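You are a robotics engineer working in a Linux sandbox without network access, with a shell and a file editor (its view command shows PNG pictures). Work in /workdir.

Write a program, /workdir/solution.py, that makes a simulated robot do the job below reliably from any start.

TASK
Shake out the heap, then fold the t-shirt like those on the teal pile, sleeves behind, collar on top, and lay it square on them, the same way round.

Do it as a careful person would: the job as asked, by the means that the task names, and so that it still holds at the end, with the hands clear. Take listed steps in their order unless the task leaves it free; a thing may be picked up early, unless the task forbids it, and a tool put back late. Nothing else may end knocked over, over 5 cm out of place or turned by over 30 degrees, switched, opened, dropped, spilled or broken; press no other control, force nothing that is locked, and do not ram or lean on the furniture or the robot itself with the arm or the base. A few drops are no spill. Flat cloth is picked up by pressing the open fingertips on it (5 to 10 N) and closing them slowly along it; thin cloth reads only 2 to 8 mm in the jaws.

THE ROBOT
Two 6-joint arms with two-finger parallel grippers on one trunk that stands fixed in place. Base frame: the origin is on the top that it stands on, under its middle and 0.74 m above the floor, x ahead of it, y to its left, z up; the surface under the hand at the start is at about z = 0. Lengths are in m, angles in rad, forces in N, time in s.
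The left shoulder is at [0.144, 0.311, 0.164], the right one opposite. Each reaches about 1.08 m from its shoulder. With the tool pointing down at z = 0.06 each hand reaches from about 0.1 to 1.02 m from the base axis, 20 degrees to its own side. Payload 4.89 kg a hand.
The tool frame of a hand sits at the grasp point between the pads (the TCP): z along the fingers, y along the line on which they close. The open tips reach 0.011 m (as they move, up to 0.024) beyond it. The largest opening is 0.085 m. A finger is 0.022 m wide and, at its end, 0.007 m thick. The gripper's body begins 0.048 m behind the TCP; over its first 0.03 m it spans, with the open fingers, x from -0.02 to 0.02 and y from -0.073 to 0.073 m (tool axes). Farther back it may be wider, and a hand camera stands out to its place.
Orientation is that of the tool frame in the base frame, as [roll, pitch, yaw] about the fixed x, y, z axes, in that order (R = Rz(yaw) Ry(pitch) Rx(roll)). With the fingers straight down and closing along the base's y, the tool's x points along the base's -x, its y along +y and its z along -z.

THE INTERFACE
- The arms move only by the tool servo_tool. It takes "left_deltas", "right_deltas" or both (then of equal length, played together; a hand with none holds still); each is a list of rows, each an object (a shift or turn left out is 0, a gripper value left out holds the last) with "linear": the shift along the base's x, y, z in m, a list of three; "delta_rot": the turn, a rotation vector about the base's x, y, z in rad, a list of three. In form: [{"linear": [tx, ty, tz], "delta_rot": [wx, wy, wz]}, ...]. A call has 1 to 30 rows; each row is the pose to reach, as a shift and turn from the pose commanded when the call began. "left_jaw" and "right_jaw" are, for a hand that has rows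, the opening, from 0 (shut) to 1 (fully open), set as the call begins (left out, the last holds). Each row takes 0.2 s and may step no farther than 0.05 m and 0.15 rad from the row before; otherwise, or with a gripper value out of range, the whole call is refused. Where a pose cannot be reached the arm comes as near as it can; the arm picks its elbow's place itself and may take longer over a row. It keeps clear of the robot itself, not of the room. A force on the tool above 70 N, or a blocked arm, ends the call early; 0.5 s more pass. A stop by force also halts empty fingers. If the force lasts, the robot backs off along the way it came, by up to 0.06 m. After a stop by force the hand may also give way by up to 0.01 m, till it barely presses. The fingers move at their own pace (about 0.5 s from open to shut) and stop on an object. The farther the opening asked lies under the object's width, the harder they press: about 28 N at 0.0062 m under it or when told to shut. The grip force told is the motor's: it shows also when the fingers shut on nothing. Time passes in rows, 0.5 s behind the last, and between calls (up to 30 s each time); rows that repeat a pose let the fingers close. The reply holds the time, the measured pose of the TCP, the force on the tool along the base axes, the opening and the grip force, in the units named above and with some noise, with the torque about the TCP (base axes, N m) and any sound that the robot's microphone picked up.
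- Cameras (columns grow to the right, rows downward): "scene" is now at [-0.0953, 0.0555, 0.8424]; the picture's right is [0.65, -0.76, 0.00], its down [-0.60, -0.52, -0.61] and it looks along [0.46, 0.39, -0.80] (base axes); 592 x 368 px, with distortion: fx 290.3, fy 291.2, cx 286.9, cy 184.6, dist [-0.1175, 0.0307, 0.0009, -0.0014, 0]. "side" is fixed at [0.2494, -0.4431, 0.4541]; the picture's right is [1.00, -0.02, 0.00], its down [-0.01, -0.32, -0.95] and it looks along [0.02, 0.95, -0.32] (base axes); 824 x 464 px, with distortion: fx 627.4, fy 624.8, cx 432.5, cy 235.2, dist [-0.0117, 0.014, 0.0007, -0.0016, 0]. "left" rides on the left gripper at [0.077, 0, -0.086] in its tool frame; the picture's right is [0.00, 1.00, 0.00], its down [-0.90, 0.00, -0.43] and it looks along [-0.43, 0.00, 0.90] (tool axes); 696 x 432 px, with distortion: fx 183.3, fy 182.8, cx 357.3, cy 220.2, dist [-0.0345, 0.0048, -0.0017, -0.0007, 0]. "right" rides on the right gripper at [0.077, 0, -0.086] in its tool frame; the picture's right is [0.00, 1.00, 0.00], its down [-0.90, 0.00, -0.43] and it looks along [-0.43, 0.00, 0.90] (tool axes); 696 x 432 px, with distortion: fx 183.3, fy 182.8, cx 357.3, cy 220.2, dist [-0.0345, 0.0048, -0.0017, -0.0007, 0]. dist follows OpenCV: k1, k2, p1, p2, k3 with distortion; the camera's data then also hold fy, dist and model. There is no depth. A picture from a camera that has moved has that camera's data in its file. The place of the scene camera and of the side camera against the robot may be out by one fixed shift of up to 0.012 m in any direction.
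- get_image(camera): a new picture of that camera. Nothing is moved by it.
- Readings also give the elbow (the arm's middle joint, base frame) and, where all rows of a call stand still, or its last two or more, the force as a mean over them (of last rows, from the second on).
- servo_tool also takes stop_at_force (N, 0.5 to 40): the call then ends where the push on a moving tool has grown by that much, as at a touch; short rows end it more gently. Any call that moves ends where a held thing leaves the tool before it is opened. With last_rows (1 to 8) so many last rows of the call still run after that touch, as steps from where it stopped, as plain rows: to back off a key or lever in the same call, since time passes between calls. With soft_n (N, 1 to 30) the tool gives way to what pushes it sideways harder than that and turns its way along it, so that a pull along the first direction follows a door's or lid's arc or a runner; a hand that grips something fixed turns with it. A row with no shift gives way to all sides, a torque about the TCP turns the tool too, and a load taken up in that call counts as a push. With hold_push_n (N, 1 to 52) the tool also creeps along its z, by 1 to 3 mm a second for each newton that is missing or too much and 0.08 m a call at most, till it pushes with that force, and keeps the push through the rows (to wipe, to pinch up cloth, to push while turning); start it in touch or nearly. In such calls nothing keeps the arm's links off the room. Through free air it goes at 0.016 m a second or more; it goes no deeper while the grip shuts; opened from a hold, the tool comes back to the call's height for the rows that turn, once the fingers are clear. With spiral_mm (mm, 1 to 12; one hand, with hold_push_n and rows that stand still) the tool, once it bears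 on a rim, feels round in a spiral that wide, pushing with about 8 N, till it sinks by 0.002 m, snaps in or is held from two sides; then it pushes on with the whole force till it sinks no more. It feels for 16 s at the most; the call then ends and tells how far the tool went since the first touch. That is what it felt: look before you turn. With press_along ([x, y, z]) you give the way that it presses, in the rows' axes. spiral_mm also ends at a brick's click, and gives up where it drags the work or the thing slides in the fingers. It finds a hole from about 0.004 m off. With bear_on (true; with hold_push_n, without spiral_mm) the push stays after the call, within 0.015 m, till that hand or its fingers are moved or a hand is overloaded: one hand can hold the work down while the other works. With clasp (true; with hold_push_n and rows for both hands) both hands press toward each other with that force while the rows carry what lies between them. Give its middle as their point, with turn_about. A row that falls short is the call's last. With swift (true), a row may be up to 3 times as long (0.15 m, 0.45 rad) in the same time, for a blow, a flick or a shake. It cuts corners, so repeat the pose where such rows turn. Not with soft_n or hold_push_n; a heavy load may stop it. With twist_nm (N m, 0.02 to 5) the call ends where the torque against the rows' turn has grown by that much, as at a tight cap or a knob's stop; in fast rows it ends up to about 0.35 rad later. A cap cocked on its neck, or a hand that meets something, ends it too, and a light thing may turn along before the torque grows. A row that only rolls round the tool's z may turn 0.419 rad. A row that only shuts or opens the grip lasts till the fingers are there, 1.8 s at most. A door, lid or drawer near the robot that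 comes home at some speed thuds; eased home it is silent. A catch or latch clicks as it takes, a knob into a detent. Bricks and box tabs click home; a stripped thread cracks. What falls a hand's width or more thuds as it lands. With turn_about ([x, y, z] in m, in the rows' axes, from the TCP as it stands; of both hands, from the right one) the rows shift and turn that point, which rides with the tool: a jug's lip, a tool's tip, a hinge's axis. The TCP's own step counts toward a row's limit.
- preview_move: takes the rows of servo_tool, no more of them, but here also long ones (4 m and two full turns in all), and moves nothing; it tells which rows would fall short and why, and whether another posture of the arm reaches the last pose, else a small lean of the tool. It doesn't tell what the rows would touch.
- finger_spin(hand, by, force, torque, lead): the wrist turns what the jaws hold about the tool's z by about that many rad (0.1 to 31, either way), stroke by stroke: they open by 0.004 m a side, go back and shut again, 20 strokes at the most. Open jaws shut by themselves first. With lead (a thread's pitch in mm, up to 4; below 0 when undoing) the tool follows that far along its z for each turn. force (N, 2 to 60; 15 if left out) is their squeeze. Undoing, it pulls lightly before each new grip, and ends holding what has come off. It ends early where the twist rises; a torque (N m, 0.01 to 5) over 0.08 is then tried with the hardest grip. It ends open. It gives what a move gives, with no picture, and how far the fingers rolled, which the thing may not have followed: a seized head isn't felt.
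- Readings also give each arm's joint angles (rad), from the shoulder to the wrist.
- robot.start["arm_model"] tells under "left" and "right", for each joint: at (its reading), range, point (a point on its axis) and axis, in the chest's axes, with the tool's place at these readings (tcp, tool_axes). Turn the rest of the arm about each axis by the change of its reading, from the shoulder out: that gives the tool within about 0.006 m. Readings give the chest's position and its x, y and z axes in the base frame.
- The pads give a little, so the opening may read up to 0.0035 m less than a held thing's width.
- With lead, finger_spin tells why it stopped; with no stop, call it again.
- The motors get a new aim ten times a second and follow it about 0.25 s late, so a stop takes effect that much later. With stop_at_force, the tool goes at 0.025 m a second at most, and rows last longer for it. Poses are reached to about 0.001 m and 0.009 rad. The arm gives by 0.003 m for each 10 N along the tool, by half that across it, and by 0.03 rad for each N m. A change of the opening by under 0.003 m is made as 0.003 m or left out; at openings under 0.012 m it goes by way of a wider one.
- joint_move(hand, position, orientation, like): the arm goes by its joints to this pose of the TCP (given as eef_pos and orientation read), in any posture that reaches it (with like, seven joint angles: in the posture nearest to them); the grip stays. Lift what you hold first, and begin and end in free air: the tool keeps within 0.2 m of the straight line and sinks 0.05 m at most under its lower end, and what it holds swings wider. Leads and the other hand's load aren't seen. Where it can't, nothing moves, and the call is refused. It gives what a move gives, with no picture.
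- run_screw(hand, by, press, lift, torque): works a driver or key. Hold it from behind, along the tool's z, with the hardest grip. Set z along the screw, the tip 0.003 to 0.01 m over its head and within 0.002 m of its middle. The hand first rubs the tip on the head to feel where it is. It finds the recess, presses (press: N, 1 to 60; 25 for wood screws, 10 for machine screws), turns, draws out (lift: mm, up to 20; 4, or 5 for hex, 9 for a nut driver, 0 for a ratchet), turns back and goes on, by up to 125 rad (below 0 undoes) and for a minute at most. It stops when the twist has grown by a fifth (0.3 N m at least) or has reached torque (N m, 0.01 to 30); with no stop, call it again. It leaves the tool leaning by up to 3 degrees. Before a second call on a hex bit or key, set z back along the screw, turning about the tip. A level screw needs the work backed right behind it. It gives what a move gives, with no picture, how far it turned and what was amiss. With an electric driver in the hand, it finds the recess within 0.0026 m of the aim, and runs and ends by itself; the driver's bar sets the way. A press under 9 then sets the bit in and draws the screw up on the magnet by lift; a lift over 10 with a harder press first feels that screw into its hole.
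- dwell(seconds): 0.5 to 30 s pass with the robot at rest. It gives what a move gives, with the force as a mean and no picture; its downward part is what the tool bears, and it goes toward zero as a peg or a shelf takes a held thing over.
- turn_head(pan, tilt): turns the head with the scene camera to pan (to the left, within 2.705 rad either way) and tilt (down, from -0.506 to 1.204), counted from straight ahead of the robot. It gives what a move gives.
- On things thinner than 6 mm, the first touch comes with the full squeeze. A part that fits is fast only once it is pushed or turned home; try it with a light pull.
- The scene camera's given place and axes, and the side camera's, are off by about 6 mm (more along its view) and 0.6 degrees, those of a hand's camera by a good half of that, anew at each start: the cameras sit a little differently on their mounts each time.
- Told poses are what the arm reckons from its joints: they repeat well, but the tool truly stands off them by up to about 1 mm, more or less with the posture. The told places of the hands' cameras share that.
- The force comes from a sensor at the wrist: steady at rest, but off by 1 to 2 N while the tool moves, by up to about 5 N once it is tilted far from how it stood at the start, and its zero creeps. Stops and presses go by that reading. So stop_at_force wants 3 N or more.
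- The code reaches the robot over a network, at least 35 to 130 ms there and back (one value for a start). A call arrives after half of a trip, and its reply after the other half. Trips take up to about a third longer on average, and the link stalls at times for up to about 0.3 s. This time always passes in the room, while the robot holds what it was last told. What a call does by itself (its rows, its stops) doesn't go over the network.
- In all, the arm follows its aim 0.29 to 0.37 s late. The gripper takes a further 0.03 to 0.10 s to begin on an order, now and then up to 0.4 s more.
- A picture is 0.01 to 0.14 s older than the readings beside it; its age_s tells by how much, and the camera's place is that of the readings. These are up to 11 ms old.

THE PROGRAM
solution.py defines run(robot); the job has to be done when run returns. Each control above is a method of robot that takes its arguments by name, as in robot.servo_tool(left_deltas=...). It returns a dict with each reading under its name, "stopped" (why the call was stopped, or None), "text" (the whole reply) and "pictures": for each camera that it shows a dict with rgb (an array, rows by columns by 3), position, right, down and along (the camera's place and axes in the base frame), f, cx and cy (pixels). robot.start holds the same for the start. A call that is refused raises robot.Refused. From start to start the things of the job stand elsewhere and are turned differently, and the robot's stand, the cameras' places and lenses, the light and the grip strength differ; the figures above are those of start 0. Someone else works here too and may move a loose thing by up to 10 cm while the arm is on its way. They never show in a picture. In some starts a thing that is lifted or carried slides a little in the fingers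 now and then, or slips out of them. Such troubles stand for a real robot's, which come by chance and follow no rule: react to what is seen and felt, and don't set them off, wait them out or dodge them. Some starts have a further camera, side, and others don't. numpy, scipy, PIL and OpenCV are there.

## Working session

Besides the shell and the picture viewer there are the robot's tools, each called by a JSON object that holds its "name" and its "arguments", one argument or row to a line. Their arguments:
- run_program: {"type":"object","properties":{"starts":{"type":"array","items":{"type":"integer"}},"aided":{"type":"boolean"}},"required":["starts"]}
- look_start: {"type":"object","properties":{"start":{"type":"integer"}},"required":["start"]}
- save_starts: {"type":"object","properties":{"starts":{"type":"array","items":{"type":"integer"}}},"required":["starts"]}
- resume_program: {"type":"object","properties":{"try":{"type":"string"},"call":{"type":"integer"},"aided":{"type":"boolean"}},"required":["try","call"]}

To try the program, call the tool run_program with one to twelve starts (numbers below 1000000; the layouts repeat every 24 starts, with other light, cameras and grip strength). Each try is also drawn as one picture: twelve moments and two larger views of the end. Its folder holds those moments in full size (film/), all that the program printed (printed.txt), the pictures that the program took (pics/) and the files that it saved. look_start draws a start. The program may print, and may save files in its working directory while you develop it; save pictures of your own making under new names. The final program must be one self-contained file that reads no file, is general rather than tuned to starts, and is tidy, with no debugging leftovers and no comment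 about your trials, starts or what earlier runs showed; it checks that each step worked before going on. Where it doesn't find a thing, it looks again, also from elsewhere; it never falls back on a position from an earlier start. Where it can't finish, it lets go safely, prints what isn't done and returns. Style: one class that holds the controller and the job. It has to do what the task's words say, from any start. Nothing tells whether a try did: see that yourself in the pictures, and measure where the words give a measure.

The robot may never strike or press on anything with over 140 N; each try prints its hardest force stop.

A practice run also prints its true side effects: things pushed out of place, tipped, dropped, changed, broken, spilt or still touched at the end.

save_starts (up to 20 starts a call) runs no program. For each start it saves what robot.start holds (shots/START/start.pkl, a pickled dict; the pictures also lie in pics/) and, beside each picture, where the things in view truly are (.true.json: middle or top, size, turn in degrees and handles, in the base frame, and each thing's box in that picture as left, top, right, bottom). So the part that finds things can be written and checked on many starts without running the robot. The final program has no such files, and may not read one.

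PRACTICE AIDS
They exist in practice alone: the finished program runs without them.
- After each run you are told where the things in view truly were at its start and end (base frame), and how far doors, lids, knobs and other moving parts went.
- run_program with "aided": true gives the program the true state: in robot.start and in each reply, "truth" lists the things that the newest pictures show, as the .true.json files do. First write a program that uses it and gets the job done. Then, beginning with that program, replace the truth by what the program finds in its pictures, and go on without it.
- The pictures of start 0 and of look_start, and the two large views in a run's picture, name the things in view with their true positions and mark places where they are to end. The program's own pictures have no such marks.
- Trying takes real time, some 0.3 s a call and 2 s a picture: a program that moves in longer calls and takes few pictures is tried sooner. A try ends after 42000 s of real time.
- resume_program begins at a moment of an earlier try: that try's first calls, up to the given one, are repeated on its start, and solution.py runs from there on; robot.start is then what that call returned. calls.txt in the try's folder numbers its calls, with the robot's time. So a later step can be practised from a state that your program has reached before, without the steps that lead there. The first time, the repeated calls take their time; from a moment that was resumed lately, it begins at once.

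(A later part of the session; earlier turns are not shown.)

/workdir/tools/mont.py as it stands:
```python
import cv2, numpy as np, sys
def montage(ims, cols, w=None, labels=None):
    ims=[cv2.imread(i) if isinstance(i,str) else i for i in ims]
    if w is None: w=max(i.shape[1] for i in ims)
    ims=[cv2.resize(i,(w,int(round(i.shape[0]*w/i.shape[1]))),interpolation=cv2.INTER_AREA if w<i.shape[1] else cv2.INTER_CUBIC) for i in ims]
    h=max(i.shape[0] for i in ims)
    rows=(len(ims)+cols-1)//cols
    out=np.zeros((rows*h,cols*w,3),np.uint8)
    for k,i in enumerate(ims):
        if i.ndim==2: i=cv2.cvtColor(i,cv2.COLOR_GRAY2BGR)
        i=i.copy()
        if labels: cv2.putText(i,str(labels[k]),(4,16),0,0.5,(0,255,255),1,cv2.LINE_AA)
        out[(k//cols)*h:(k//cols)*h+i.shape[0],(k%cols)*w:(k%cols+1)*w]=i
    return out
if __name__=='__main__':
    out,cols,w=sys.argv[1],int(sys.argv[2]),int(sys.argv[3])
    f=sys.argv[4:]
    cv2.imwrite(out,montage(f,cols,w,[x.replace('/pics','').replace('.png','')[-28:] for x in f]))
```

View /workdir/view/a.png

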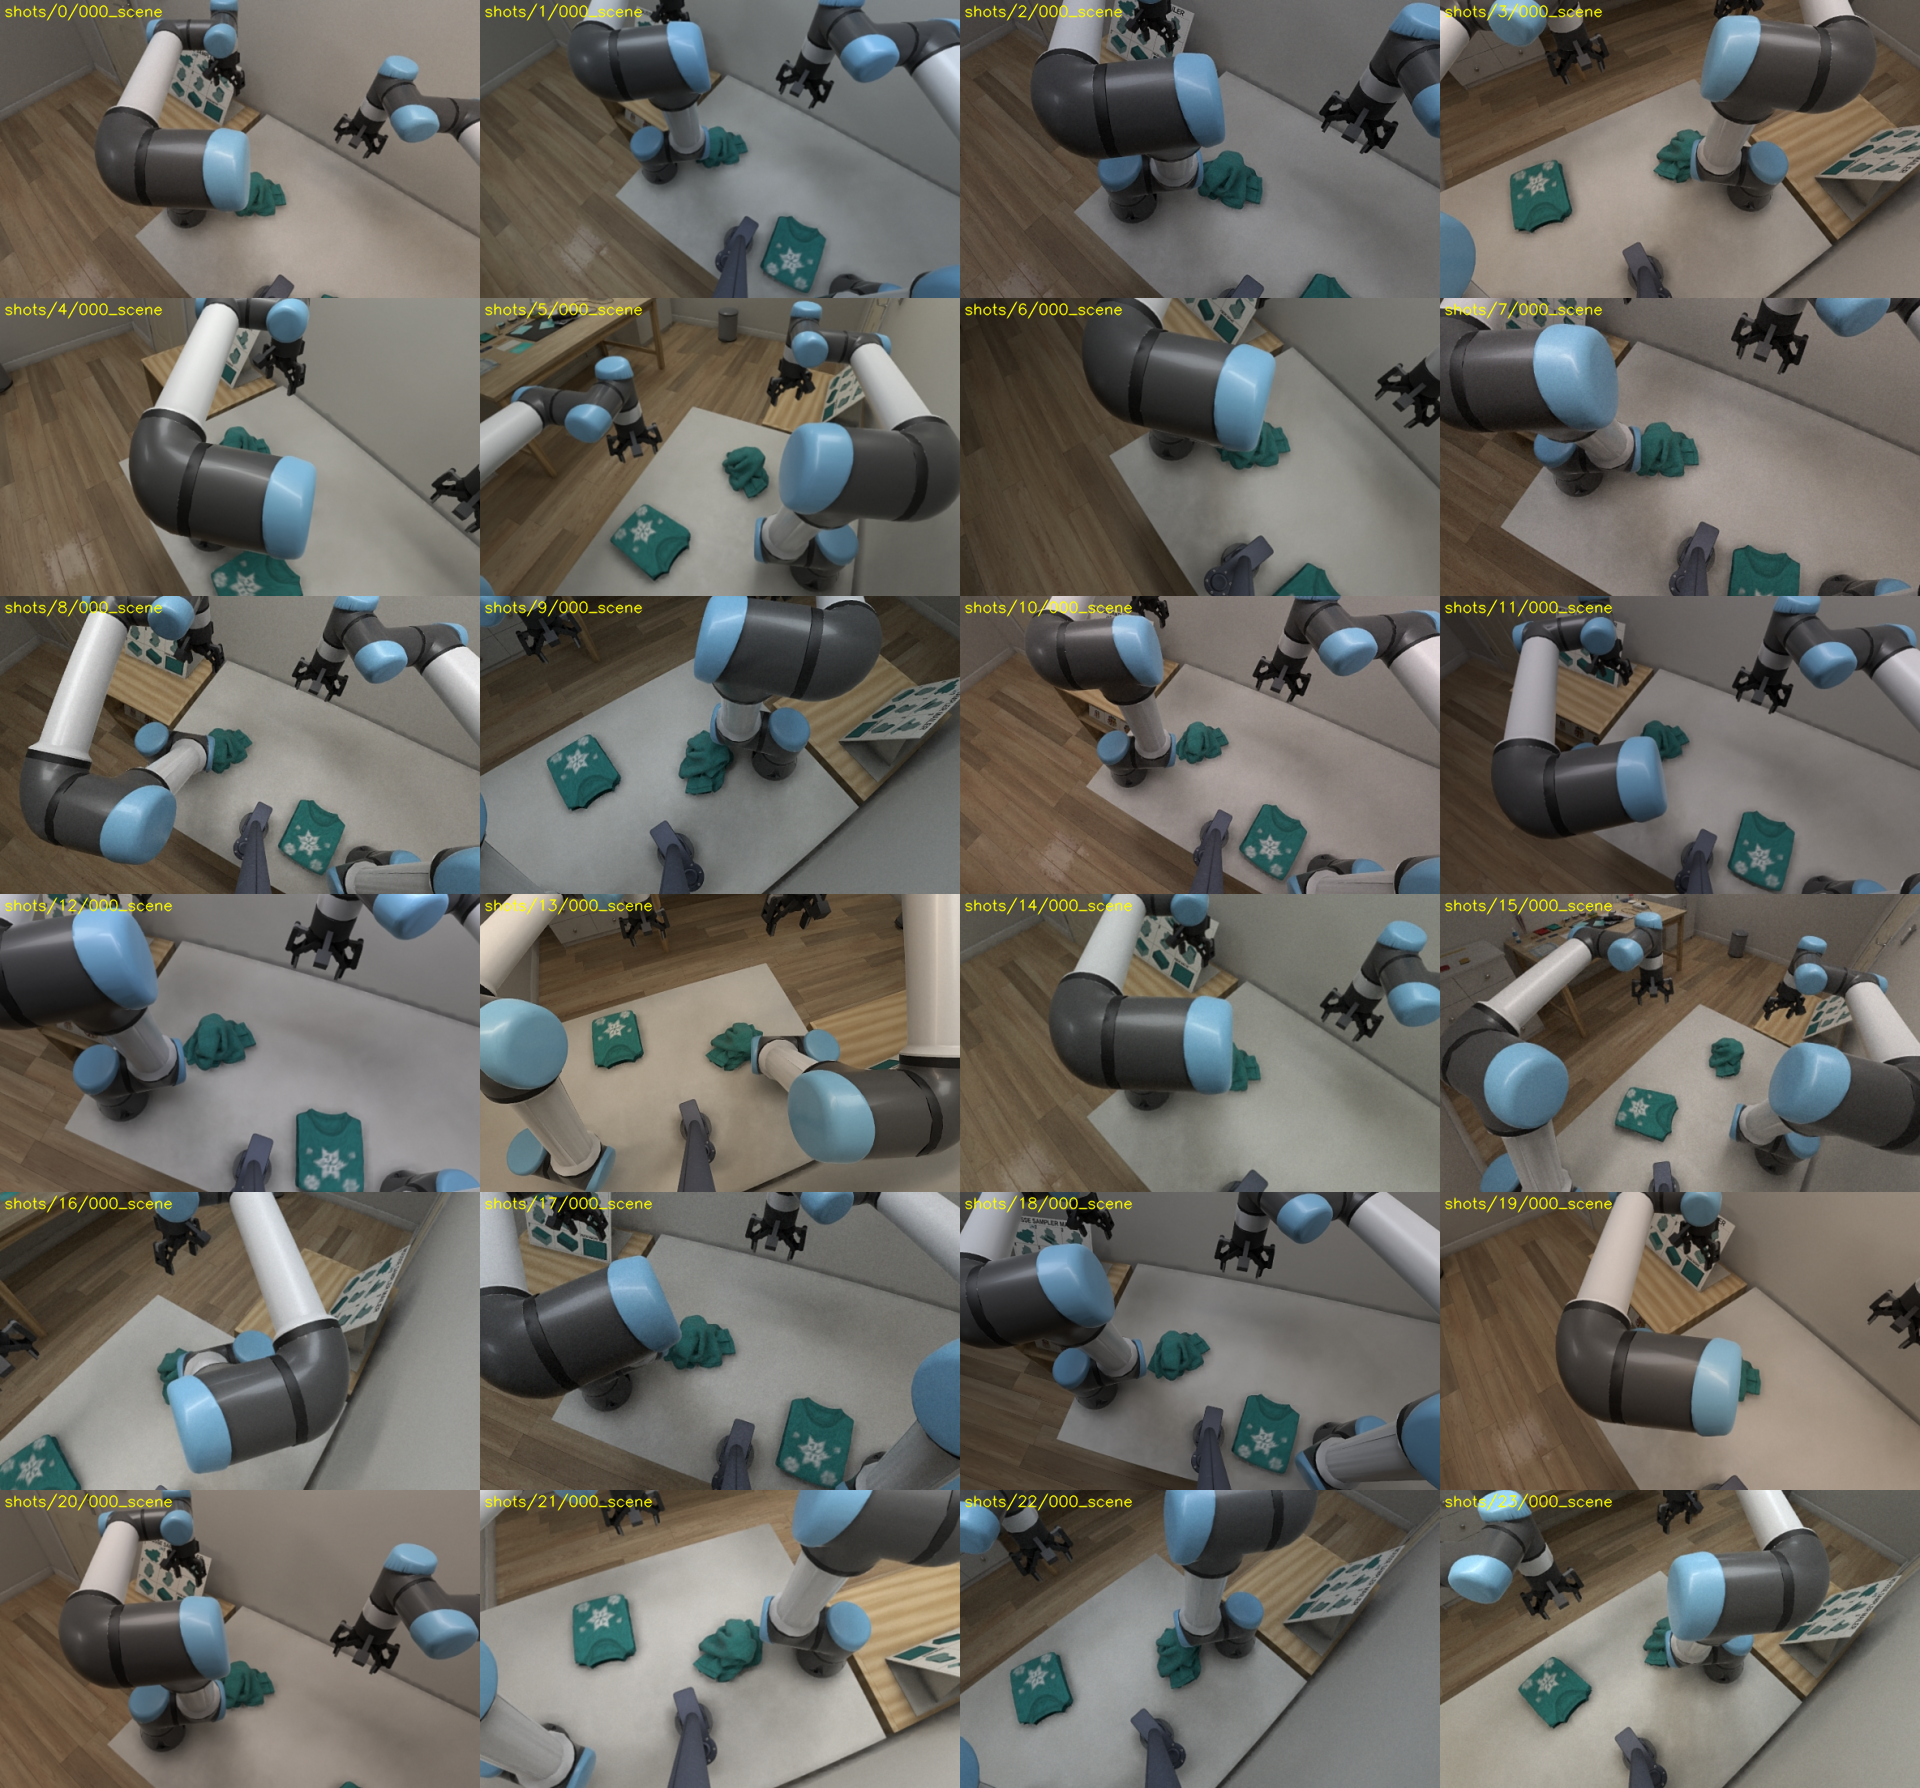

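{"name": "look_start", "arguments": {
  "start": 21
}}

```text
t: 0.0
left_eef_pos: [0.474, -0.0239, 0.2645]
left_orientation: [-3.141, -0.002, -3.141]
left_ft_force: [0.0, 0.0, 0.0]
left_torque: [0.0, 0.0, 0.0]
left_grip_width: 0.085
left_grasp_force: 0.1
left_joint angles: [0.597, 0.253, 0.0, 1.496, 1.747, 1.569, 0.597]
left_elbow: [0.1442, 0.3551, 0.5762]
right_eef_pos: [0.5073, -0.5347, 0.2988]
right_orientation: [-3.142, 0.002, 3.14]
right_ft_force: [0.0, 0.0, 0.0]
right_torque: [0.0, 0.0, 0.0]
right_grip_width: 0.085
right_grasp_force: 0.1
right_joint angles: [-0.546, -0.112, 0.0, 1.799, 1.689, 1.569, -0.545]
right_elbow: [0.023, -0.3889, 0.586]
chest position: [-0.0002, 0.0, 0.1639]
chest axes: [[1.0, -0.0002, 0.0], [0.0002, 1.0, 0.0], [0.0, 0.0, 1.0]]
head pan, tilt: [-0.349, 1.183]
pictures: runs/003_start21/pics/000_scene.png, runs/003_start21/pics/000_right.png, runs/003_start21/pics/000_left.png, runs/003_start21/pics/000_side.png
```

{"name": "look_start", "arguments": {
  "start": 4
}}

```text
t: 0.0
left_eef_pos: [0.3763, 0.5272, 0.3605]
left_orientation: [-3.141, 0.0, 3.142]
left_ft_force: [0.0, 0.0, 0.0]
left_torque: [0.0, 0.0, 0.0]
left_grip_width: 0.0851
left_grasp_force: 0.1
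left_joint angles: [-0.74, -0.443, 0.0, 1.874, 1.431, 1.571, -0.74]
left_elbow: [-0.0701, 0.2921, 0.548]
right_eef_pos: [0.4749, 0.0091, 0.2887]
right_orientation: [-3.141, 0.0, -3.141]
right_ft_force: [0.0, 0.0, 0.0]
right_torque: [0.0, 0.0, 0.0]
right_grip_width: 0.0851
right_grasp_force: 0.1
right_joint angles: [0.576, 0.22, 0.0, 1.475, 1.695, 1.571, 0.576]
right_elbow: [0.1338, -0.3639, 0.579]
chest position: [0.0, 0.0001, 0.1641]
chest axes: [[1.0, 0.0, 0.0], [0.0, 1.0, 0.0], [0.0, 0.0, 1.0]]
head pan, tilt: [0.962, 0.873]
pictures: runs/004_start4/pics/000_scene.png, runs/004_start4/pics/000_right.png, runs/004_start4/pics/000_left.png, runs/004_start4/pics/000_side.png
```

```bash
cd /workdir; python3 tools/mont.py view/a.png 4 480 $(for i in $(seq 0 23); do echo shots/$i/pics/000_side.png; done); cat shots/21/pics/000_scene.true.json; echo; cat shots/21/pics/000_left.true.json; echo; cat shots/21/pics/000_side.true.json
```

```text
{"time_s": 0.0, "things": [{"name": "snowflake t-shirt", "centre": [0.163, -0.175, 0.032], "corners": [[0.24, -0.258, 0.004], [0.16, -0.048, 0.008], [0.086, -0.098, 0.002], [0.194, -0.293, 0.003]], "top_z": 0.111, "own_corners": [[0.239, -0.198, 0.001], [0.168, -0.18, 0.001], [0.152, -0.065, 0.001], [0.187, -0.266, 0.001]], "lies_open": 0.21, "neck": [0.092, -0.124, 0.005], "box": [263, 159, 349, 238]}, {"name": "folded teal t-shirt", "centre": [0.353, 0.182, 0.031], "size": [0.189, 0.229, 0.021], "yaw": 84.0, "tilt": 0, "foot_top_z": [0.021, 0.042], "box": [114, 129, 190, 218]}, {"name": "folded teal t-shirt", "centre": [0.346, 0.186, 0.01], "size": [0.189, 0.229, 0.021], "yaw": 83.0, "tilt": 0, "foot_top_z": [-0.002, 0.022], "box": [122, 134, 193, 222]}]}
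{"time_s": 0.0, "things": [{"name": "snowflake t-shirt", "centre": [0.163, -0.175, 0.032], "corners": [[0.24, -0.258, 0.004], [0.16, -0.048, 0.008], [0.086, -0.098, 0.002], [0.194, -0.293, 0.003]], "top_z": 0.111, "own_corners": [[0.239, -0.198, 0.001], [0.168, -0.18, 0.001], [0.152, -0.065, 0.001], [0.187, -0.266, 0.001]], "lies_open": 0.21, "neck": [0.092, -0.124, 0.005], "box": [176, -8, 311, 38]}, {"name": "folded teal t-shirt", "centre": [0.353, 0.182, 0.031], "size": [0.189, 0.229, 0.021], "yaw": 84.0, "tilt": 0, "foot_top_z": [0.021, 0.042], "box": [419, 6, 575, 181]}, {"name": "folded teal t-shirt", "centre": [0.346, 0.186, 0.01], "size": [0.189, 0.229, 0.021], "yaw": 83.0, "tilt": 0, "foot_top_z": [-0.002, 0.022], "box": [413, 12, 478, 168]}]}
{"time_s": 0.0, "things": [{"name": "snowflake t-shirt", "centre": [0.163, -0.175, 0.032], "corners": [[0.24, -0.258, 0.004], [0.16, -0.048, 0.008], [0.086, -0.098, 0.002], [0.194, -0.293, 0.003]], "top_z": 0.111, "own_corners": [[0.239, -0.198, 0.001], [0.168, -0.18, 0.001], [0.152, -0.065, 0.001], [0.187, -0.266, 0.001]], "lies_open": 0.21, "neck": [0.092, -0.124, 0.005], "box": [342, 296, 465, 395]}, {"name": "folded teal t-shirt", "centre": [0.353, 0.182, 0.031], "size": [0.189, 0.229, 0.021], "yaw": 84.0, "tilt": 0, "foot_top_z": [0.021, 0.042], "box": [568, 310, 734, 368]}, {"name": "folded teal t-shirt", "centre": [0.346, 0.186, 0.01], "size": [0.189, 0.229, 0.021], "yaw": 83.0, "tilt": 0, "foot_top_z": [-0.002, 0.022], "box": [565, 333, 730, 382]}]}
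```

View /workdir/view/a.png

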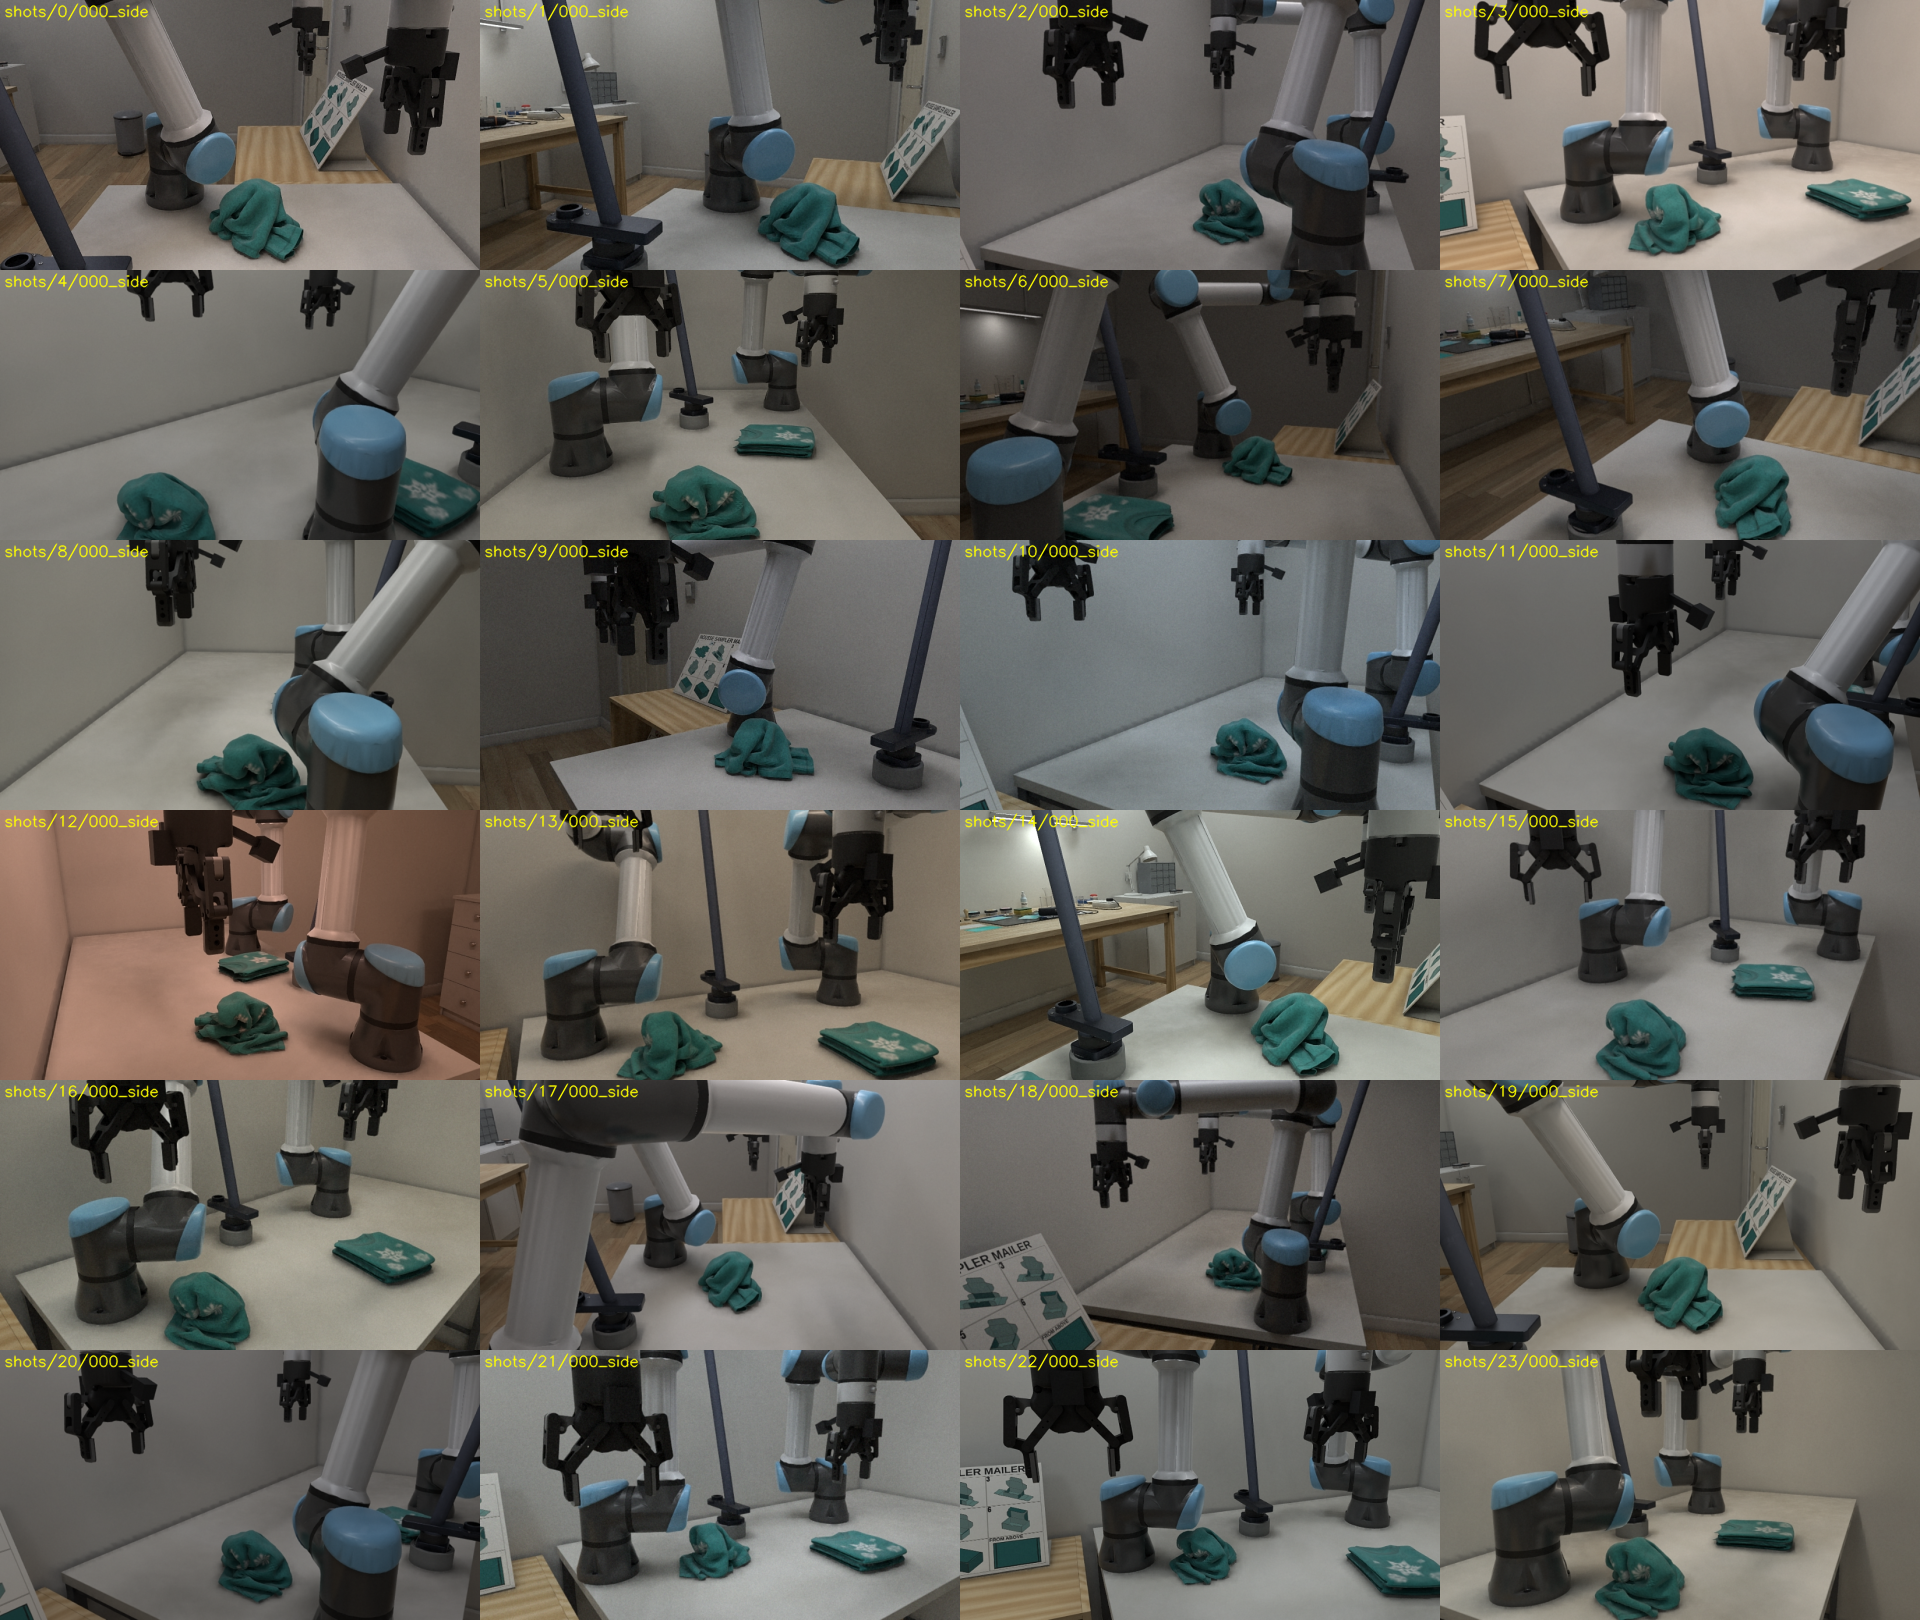

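```bash
cd /workdir; python3 tools/mont.py view/a.png 2 900 runs/003_start21/pics/000_{scene,left,right,side}.png; cat > /tmp/t.py <<'E'
import json,glob,numpy as np
for i in range(24):
    seen={}
    for f in glob.glob(f'shots/{i}/pics/*.true.json'):
        for t in json.load(open(f))['things']:
            seen[(t['name'],round(t['centre'][2],2))]=t
    s=''
    for k,t in sorted(seen.items()):
        if 'neck' in t:
            d=np.array(t['neck'])-t['centre']
            s+=f" heap {t['centre'][:2]} {np.degrees(np.arctan2(d[1],d[0])):.0f}"
        else: s+=f" | {k[0][:6]} {t['centre']} {t['yaw']}"
    print(i,s)
E
python3 /tmp/t.py
```

```text
0  | mailer [0.569, 0.83, 0.113] -90.0 heap [0.263, 0.258] -13
1  | mailer [0.569, 0.83, 0.113] -90.0 heap [0.269, 0.269] -9
2  | mailer [0.619, 0.88, 0.113] -90.0 heap [0.294, 0.233] -38
3  | folded [0.379, 0.205, 0.01] 80.0 | folded [0.386, 0.198, 0.031] 81.0 heap [0.278, -0.302] 141
4  heap [0.305, 0.615] 9
5  | folded [0.319, 0.026, 0.01] 123.0 | folded [0.327, 0.027, 0.031] 124.0 heap [0.477, -0.385] -150
6  | mailer [0.569, 0.83, 0.113] -90.0 heap [0.256, 0.256] 7
7  heap [0.233, 0.229] -30
8  heap [0.211, 0.247] 6
9  | folded [0.372, 0.116, 0.01] 90.0 | folded [0.38, 0.118, 0.031] 91.0 heap [0.182, -0.235] 165
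10  | mailer [0.619, 0.88, 0.113] -90.0 heap [0.307, 0.222] -8
11  heap [0.319, 0.317] -4
12  heap [0.321, 0.225] -18
13  | folded [0.408, 0.192, 0.01] 85.0 | folded [0.416, 0.19, 0.031] 87.0 heap [0.231, -0.241] 140
14  | mailer [0.569, 0.83, 0.113] -90.0 heap [0.285, 0.287] -13
15  | folded [0.276, 0.031, 0.01] 157.0 | folded [0.278, 0.037, 0.031] 158.0 heap [0.516, -0.359] -165
16  | folded [0.371, 0.185, 0.01] 74.0 | folded [0.377, 0.182, 0.031] 75.0 heap [0.252, -0.312] 178
17  heap [0.28, 0.212] -32
18  | mailer [0.569, 0.83, 0.113] -90.0 heap [0.253, 0.173] -12
19  heap [0.285, 0.266] -19
20  | mailer [0.618, 0.88, 0.113] -90.0 heap [0.339, 0.298] -13
21  | folded [0.346, 0.186, 0.01] 83.0 | folded [0.353, 0.182, 0.031] 84.0 heap [0.163, -0.175] 144
22  | folded [0.382, 0.199, 0.01] 71.0 | folded [0.388, 0.197, 0.031] 73.0 heap [0.155, -0.236] 177
23  | folded [0.346, 0.103, 0.01] 101.0 | folded [0.354, 0.112, 0.031] 102.0 heap [0.26, -0.327] 147
```

View /workdir/view/a.png

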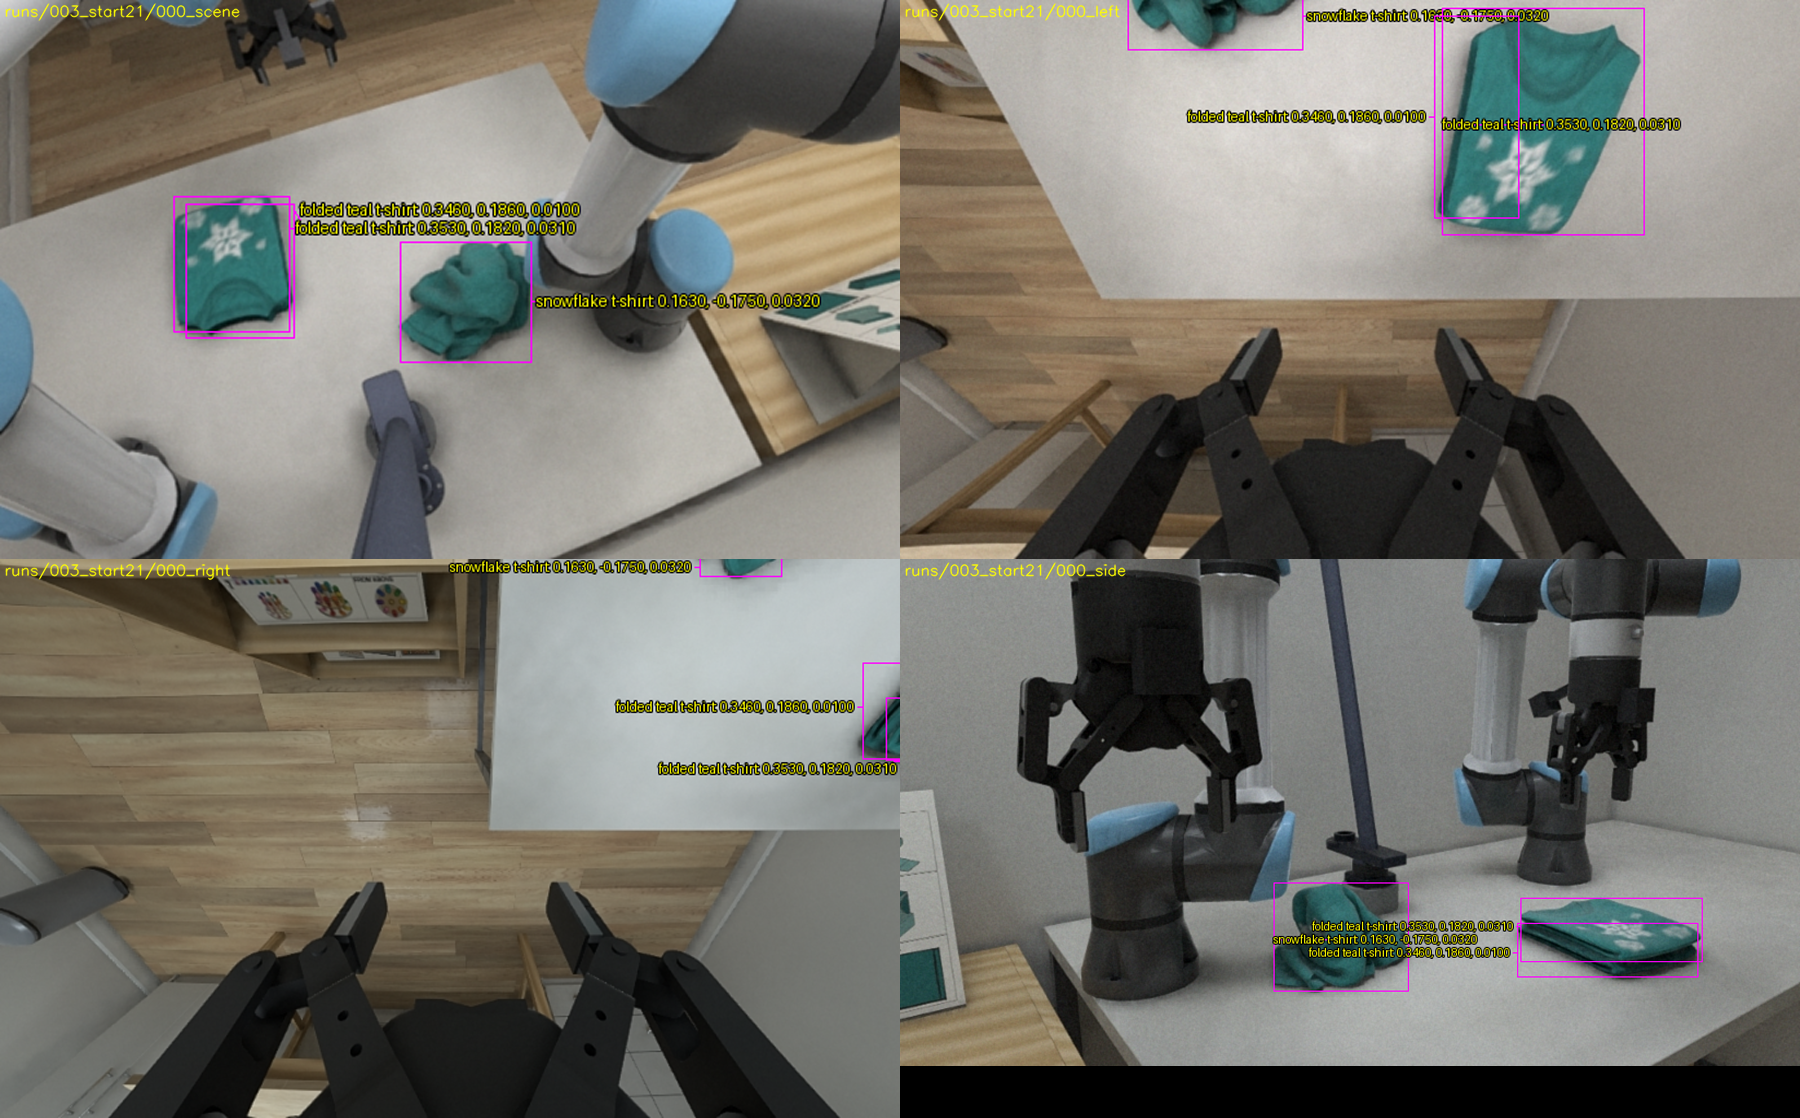

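```bash
cd /workdir; cat > tools/base.py <<'E'
import time, pickle
import numpy as np, cv2
from scipy.spatial.transform import Rotation as Rot
np.set_printoptions(precision=3, suppress=True, linewidth=200)
HANDS=('left','right')
DOWN=np.array([[-1.,0,0],[0,1,0],[0,0,-1]])
def rz(a): return Rot.from_rotvec([0,0,a]).as_matrix()
def ry(a): return Rot.from_rotvec([0,a,0]).as_matrix()
def rx(a): return Rot.from_rotvec([a,0,0]).as_matrix()
def down(yaw=0.): return rz(yaw)@DOWN
class B:
    def __init__(s,robot):
        s.r=robot; s.last=robot.start; s.n=0
    def pos(s,h): return np.array(s.last[h+'_eef_pos'])
    def rot(s,h): return Rot.from_euler('xyz',s.last[h+'_orientation']).as_matrix()
    def call(s,name,**k):
        t=time.time()
        r=getattr(s.r,name)(**k)
        if 'left_eef_pos' in r: s.last=r
        L=s.last
        print(name,'t',L['t'],'real %.1f'%(time.time()-t),'stop',r.get('stopped'),'L',L['left_eef_pos'],L['left_ft_force'],L['left_grip_width'],'R',L['right_eef_pos'],L['right_ft_force'],L['right_grip_width'],list(r.get('pictures',{})))
        return r
    def truth(s):
        for t in s.last.get('truth',[]):
            print('   ',t)
    def path(s,paths,step=0.045,astep=0.13,hold=0,jaws=None,**k):
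        """paths: hand -> list of (pos, rot or None)"""
        hs=list(paths); cur={h:(s.pos(h),s.rot(h)) for h in hs}; seq={h:[] for h in hs}
        base=dict(cur)
        for i in range(len(paths[hs[0]])):
            n=1; tg={}
            for h in hs:
                p,R=paths[h][i]; p=cur[h][0] if p is None else np.array(p,float); R=cur[h][1] if R is None else R
                w=Rot.from_matrix(R@cur[h][1].T).as_rotvec(); tg[h]=(p,R,w)
                n=max(n,int(np.ceil(np.linalg.norm(p-cur[h][0])/step)),int(np.ceil(np.linalg.norm(w)/astep)))
            for h in hs:
                p,R,w=tg[h]
                for j in range(1,n+1):
                    seq[h].append((cur[h][0]+(p-cur[h][0])*j/n,Rot.from_rotvec(w*j/n).as_matrix()@cur[h][1]))
                cur[h]=(p,R)
        for h in hs: seq[h]+=[seq[h][-1]]*hold
        return s.rows(seq,jaws,**k)
    def rows(s,seq,jaws=None,**k):
        hs=list(seq); base={h:(s.pos(h),s.rot(h)) for h in hs}
        N=len(seq[hs[0]])
        for a in range(0,N,30):
            kw=dict(k)
            for h in hs:
                ch=seq[h][a:a+30]
                kw[h+'_deltas']=[{'linear':(p-base[h][0]).tolist(),'delta_rot':Rot.from_matrix(R@base[h][1].T).as_rotvec().tolist()} for p,R in ch]
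                base[h]=ch[-1]
                if jaws and h in jaws: kw[h+'_jaw']=jaws[h]
            r=s.call('servo_tool',**kw)
            if r['stopped']: break
        return r
    def go(s,left=None,right=None,**k):
        return s.path({h:[v] for h,v in (('left',left),('right',right)) if v is not None},**k)
    def jaw(s,n=3,**j):
        kw={}
        for h,v in j.items(): kw[h+'_deltas']=[{}]*n; kw[h+'_jaw']=v
        return s.call('servo_tool',**kw)
    def pic(s,cam,name=None):
        t=time.time()
        r=s.r.get_image(camera=cam); p=r['pictures'][cam]
        name=name or '%02d_%s'%(s.n,cam); s.n+=1
        pickle.dump((p,r.get('truth')),open(name+'.pkl','wb'))
        print('pic',name,'real %.1f'%(time.time()-t))
        if r.get('truth'):
            for t in r['truth']:
                if 'neck' in t: print('    ',{k:v for k,v in t.items() if k not in('name','box')})
        return p
E
cat > tools/mk.sh <<'E'
#!/bin/bash
cat /workdir/tools/base.py - > /workdir/solution.py
E
chmod +x tools/mk.sh; tools/mk.sh <<'E'
def run(robot):
    b=B(robot)
    print(robot.start.get('truth'))
    r=b.call('turn_head',pan=0.0,tilt=1.1); print(r['text']); print(r.keys())
    r=b.go(left=([0.42,0.45,0.4],down()),right=([0.42,-0.45,0.4],down())); print(r['text'])
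    b.pic('scene')
    b.go(left=([0.2,0.72,0.4],down()),right=([0.3,-0.7,0.45],down()))
    b.pic('scene')
    b.call('turn_head',pan=0.7,tilt=1.1); b.pic('scene')
    b.call('turn_head',pan=-0.7,tilt=1.1); b.pic('scene')
    b.pic('side')
E
```

```text
(no output)
```

{"name": "run_program", "arguments": {
  "starts": [21],
  "aided": true
}}

```text
start 21: the program ran to its end; ended at 10 s after 10 calls; force stops 0; side effects: none; picture: runs/005_start21/film.png
truly, at the start (base frame, m): snowflake t-shirt middle [0.163, -0.175, 0.032], its own corners (two of the hem, then the upper outer ends) [[0.239, -0.198, 0.001], [0.168, -0.18, 0.001], [0.152, -0.065, 0.001], [0.187, -0.266, 0.001]], the middle of its top edge [0.092, -0.124, 0.005], 21% lying open; folded teal t-shirt middle [0.353, 0.182, 0.031], turned 84.0 degrees; folded teal t-shirt middle [0.346, 0.186, 0.01], turned 83.0 degrees
truly, at the end (base frame, m): snowflake t-shirt middle [0.163, -0.175, 0.032], its own corners (two of the hem, then the upper outer ends) [[0.239, -0.198, 0.001], [0.168, -0.18, 0.001], [0.152, -0.065, 0.001], [0.187, -0.266, 0.001]], the middle of its top edge [0.092, -0.124, 0.005], 21% lying open
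-0.464, -0.358, 0.0, 1.723, 1.368, 1.571, -0.463]
right_elbow: [-0.0702, -0.3469, 0.5621]
left joints allow a turn about the tool's z of: [2.443, -3.491]
right joints allow a turn about the tool's z of: [3.491, -2.443]
chest position: [-0.0002, 0.0, 0.1639]
chest axes: [[1.0, 0.0, 0.0], [0.0, 1.0, 0.0], [0.0, 0.0, 1.0]]
head pan, tilt: [-0.002, 1.1]
pic 00_scene real 0.5
     {'centre': [0.163, -0.175, 0.032], 'corners': [[0.24, -0.258, 0.004], [0.16, -0.048, 0.008], [0.086, -0.098, 0.002], [0.194, -0.293, 0.003]], 'top_z': 0.111, 'own_corners': [[0.239, -0.198, 0.001], [0.168, -0.18, 0.001], [0.152, -0.065, 0.001], [0.187, -0.266, 0.001]], 'lies_open': 0.21, 'neck': [0.092, -0.124, 0.005]}
servo_tool t 6.8 real 1.6 stop None L [0.2006, 0.72, 0.4001] [0.0, -0.4, 0.1] 0.085 R [0.2995, -0.7004, 0.4497] [0.0, 0.2, 0.2] 0.085 []
pic 01_scene real 0.5
     {'centre': [0.163, -0.175, 0.032], 'corners': [[0.24, -0.258, 0.004], [0.16, -0.048, 0.008], [0.086, -0.098, 0.002], [0.194, -0.293, 0.003]], 'top_z': 0.111, 'own_corners': [[0.239, -0.198, 0.001], [0.168, -0.18, 0.001], [0.152, -0.065, 0.001], [0.187, -0.266, 0.001]], 'lies_open': 0.21, 'neck': [0.092, -0.124, 0.005]}
turn_head t 8.3 real 0.9 stop None L [0.2008, 0.7201, 0.4] [0.1, -0.6, 0.0] 0.085 R [0.2997, -0.7003, 0.4498] [0.2, 0.3, -0.1] 0.085 []
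pic 02_scene real 0.5
     {'centre': [0.163, -0.175, 0.032], 'corners': [[0.24, -0.258, 0.004], [0.16, -0.048, 0.008], [0.086, -0.098, 0.002], [0.194, -0.293, 0.003]], 'top_z': 0.111, 'own_corners': [[0.239, -0.198, 0.001], [0.168, -0.18, 0.001], [0.152, -0.065, 0.001], [0.187, -0.266, 0.001]], 'lies_open': 0.21, 'neck': [0.092, -0.124, 0.005]}
turn_head t 10.4 real 1.1 stop None L [0.2008, 0.7201, 0.4] [0.3, -0.5, 0.0] 0.085 R [0.2997, -0.7003, 0.4497] [0.5, 0.6, 0.1] 0.085 []
pic 03_scene real 0.5
     {'centre': [0.163, -0.175, 0.032], 'corners': [[0.24, -0.258, 0.004], [0.16, -0.048, 0.008], [0.086, -0.098, 0.002], [0.194, -0.293, 0.003]], 'top_z': 0.111, 'own_corners': [[0.239, -0.198, 0.001], [0.168, -0.18, 0.001], [0.152, -0.065, 0.001], [0.187, -0.266, 0.001]], 'lies_open': 0.21, 'neck': [0.092, -0.124, 0.005]}
pic 04_side real 0.6
     {'centre': [0.163, -0.175, 0.032], 'corners': [[0.24, -0.258, 0.004], [0.16, -0.048, 0.008], [0.086, -0.098, 0.002], [0.194, -0.293, 0.003]], 'top_z': 0.111, 'own_corners': [[0.239, -0.198, 0.001], [0.168, -0.18, 0.001], [0.152, -0.065, 0.001], [0.187, -0.266, 0.001]], 'lies_open': 0.21, 'neck': [0.092, -0.124, 0.005]}
```

```bash
cd /workdir; ls -R runs/005_start21 | head -50; cat runs/005_start21/calls.txt; head -c 5000 runs/005_start21/printed.txt
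```

```text
runs/005_start21:
00_scene.pkl
01_scene.pkl
02_scene.pkl
03_scene.pkl
04_side.pkl
calls.txt
film
film.png
pics
printed.txt
solution.py

runs/005_start21/film:
00_0s.png
01_0s.png
02_4s.png
03_4s.png
04_7s.png
05_7s.png
06_8s.png
07_8s.png
08_10s.png
09_10s.png
10_10s.png
11_10s.png

runs/005_start21/pics:
000_left.json
000_left.png
000_right.json
000_right.png
000_scene.json
000_scene.png
000_side.json
000_side.png
003_scene.json
003_scene.png
005_scene.json
005_scene.png
007_scene.json
007_scene.png
009_scene.json
009_scene.png
010_side.json
010_side.png
1 1.3 s turn_head
2 4.4 s servo_tool
3 4.5 s get_image
4 6.8 s servo_tool
5 6.8 s get_image
6 8.3 s turn_head
7 8.4 s get_image
8 10.4 s turn_head
9 10.4 s get_image
10 10.5 s get_image
[{'name': 'snowflake t-shirt', 'centre': [0.163, -0.175, 0.032], 'corners': [[0.24, -0.258, 0.004], [0.16, -0.048, 0.008], [0.086, -0.098, 0.002], [0.194, -0.293, 0.003]], 'top_z': 0.111, 'own_corners': [[0.239, -0.198, 0.001], [0.168, -0.18, 0.001], [0.152, -0.065, 0.001], [0.187, -0.266, 0.001]], 'lies_open': 0.21, 'neck': [0.092, -0.124, 0.005]}, {'name': 'folded teal t-shirt', 'centre': [0.353, 0.182, 0.031], 'size': [0.189, 0.229, 0.021], 'yaw': 84.0, 'tilt': 0, 'foot_top_z': [0.021, 0.042]}, {'name': 'folded teal t-shirt', 'centre': [0.346, 0.186, 0.01], 'size': [0.189, 0.229, 0.021], 'yaw': 83.0, 'tilt': 0, 'foot_top_z': [-0.002, 0.022]}]
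turn_head t 1.3 real 0.8 stop None L [0.474, -0.0238, 0.2645] [0.1, -0.1, 0.1] 0.085 R [0.5075, -0.5346, 0.2988] [0.2, 0.1, 0.3] 0.085 []
t: 1.3
left_eef_pos: [0.474, -0.0238, 0.2645]
left_orientation: [-3.141, -0.002, -3.141]
left_ft_force: [0.1, -0.1, 0.1]
left_torque: [0.01, 0.02, 0.0]
left_grip_width: 0.085
left_grasp_force: 0.1
left_joint angles: [0.597, 0.253, 0.0, 1.496, 1.747, 1.569, 0.597]
left_elbow: [0.1442, 0.3551, 0.5762]
right_eef_pos: [0.5075, -0.5346, 0.2988]
right_orientation: [-3.142, 0.002, 3.14]
right_ft_force: [0.2, 0.1, 0.3]
right_torque: [-0.02, 0.02, 0.01]
right_grip_width: 0.085
right_grasp_force: 0.0
right_joint angles: [-0.546, -0.112, 0.0, 1.799, 1.689, 1.569, -0.545]
right_elbow: [0.023, -0.3889, 0.586]
chest position: [-0.0002, 0.0, 0.1639]
chest axes: [[1.0, 0.0, 0.0], [0.0, 1.0, 0.0], [0.0, 0.0, 1.0]]
head pan, tilt: [-0.002, 1.1]
dict_keys(['stopped', 'text', 't', 'left_eef_pos', 'left_orientation', 'left_ft_force', 'left_torque', 'left_grip_width', 'left_grasp_force', 'left_joint angles', 'left_elbow', 'right_eef_pos', 'right_orientation', 'right_ft_force', 'right_torque', 'right_grip_width', 'right_grasp_force', 'right_joint angles', 'right_elbow', 'chest position', 'chest axes', 'head pan, tilt', 'truth', 'pictures'])
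servo_tool t 4.4 real 2.2 stop None L [0.4196, 0.4497, 0.4] [0.2, -0.7, -0.2] 0.085 R [0.4204, -0.45, 0.4004] [0.4, -0.4, -0.1] 0.085 []
t: 4.4
left_eef_pos: [0.4196, 0.4497, 0.4]
left_orientation: [-3.138, 0.0, -3.142]
left_ft_force: [0.2, -0.7, -0.2]
left_torque: [0.08, 0.02, 0.01]
left_grip_width: 0.085
left_grasp_force: 0.0
left_joint angles: [-0.466, -0.358, 0.0, 1.723, 1.363, 1.567, -0.466]
left_elbow: [-0.07, 0.347, 0.562]
right_eef_pos: [0.4204, -0.45, 0.4004]
right_orientation: [-3.142, 0.003, 3.14]
right_ft_force: [0.4, -0.4, -0.1]
right_torque: [0.06, 0.07, -0.01]
right_grip_width: 0.085
right_grasp_force: 0.0
right_joint angles: [-0.464, -0.358, 0.0, 1.723, 1.368, 1.571, -0.463]
right_elbow: [-0.0702, -0.3469, 0.5621]
left joints allow a turn about the tool's z of: [2.443, -3.491]
right joints allow a turn about the tool's z of: [3.491, -2.443]
chest position: [-0.0002, 0.0, 0.1639]
chest axes: [[1.0, 0.0, 0.0], [0.0, 1.0, 0.0], [0.0, 0.0, 1.0]]
head pan, tilt: [-0.002, 1.1]
pic 00_scene real 0.5
     {'centre': [0.163, -0.175, 0.032], 'corners': [[0.24, -0.258, 0.004], [0.16, -0.048, 0.008], [0.086, -0.098, 0.002], [0.194, -0.293, 0.003]], 'top_z': 0.111, 'own_corners': [[0.239, -0.198, 0.001], [0.168, -0.18, 0.001], [0.152, -0.065, 0.001], [0.187, -0.266, 0.001]], 'lies_open': 0.21, 'neck': [0.092, -0.124, 0.005]}
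servo_tool t 6.8 real 1.6 stop None L [0.2006, 0.72, 0.4001] [0.0, -0.4, 0.1] 0.085 R [0.2995, -0.7004, 0.4497] [0.0, 0.2, 0.2] 0.085 []
pic 01_scene real 0.5
     {'centre': [0.163, -0.175, 0.032], 'corners': [[0.24, -0.258, 0.004], [0.16, -0.048, 0.008], [0.086, -0.098, 0.002], [0.194, -0.293, 0.003]], 'top_z': 0.111, 'own_corners': [[0.239, -0.198, 0.001], [0.168, -0.18, 0.001], [0.152, -0.065, 0.001], [0.187, -0.266, 0.001]], 'lies_open': 0.21, 'neck': [0.092, -0.124, 0.005]}
turn_head t 8.3 real 0.9 stop None L [0.2008, 0.7201, 0.4] [0.1, -0.6, 0.0] 0.085 R [0.2997, -0.7003, 0.4498] [0.2, 0.3, -0.1] 0.085 []
pic 02_scene real 0.5
     {'centre': [0.163, -0.175, 0.032], 'corners': [[0.24, -0.258, 0.004], [0.16, -0.048, 0.008], [0.086, -0.098, 0.002], [0.194, -0.293, 0.003]], 'top_z': 0.111, 'own_corners': [[0.239, -0.198, 0.001], [0.168, -0.18, 0.001], [0.152, -0.065, 0.001], [0.187, -0.266, 0.001]], 'lies_open': 0.21, 'neck': [0.092, -0.124, 0.005]}
turn_head t 10.4 real 1.1 stop None L [0.2008, 0.7201, 0.4] [0.3, -0.5, 0.0] 0.085 R [0.2997, -0.7003, 0.4497] [0.5, 0.6, 0.1] 0.085 []
pic 03_scene real 0.5
     {'centre': [0.163, -0.175, 0.032], 'corners': [[0.24, -0.258, 0.004], [0.16, -0.048, 0.008], [0.086, -0.098, 0.002], [0.194, -0.293, 0.003]], 'top_z': 0.111, 'own_corners': [[0.239, -0.198, 0.001], [0.168, -0.18, 0.001], [0.152, -0.065, 0.001], [0.187, -0.266, 0.001]], 'lies_open': 0.21, 'neck': [0.092, -0.124, 0.005]}
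pic 04_side real 0.6
     {'centre': [0.163, -0.175, 0.032], 'corners': [[0.24, -0.258, 0.004], [0.16, -0.048, 0.008], [0.086, -0.098, 0.002], [0.194, -0.293, 0.003]], 'top_z': 0.111, 'own_corners': [[0.239, -0.198, 0.001], [0.168, -0.18, 0.001], [0.152, -0.065, 0.001]
```

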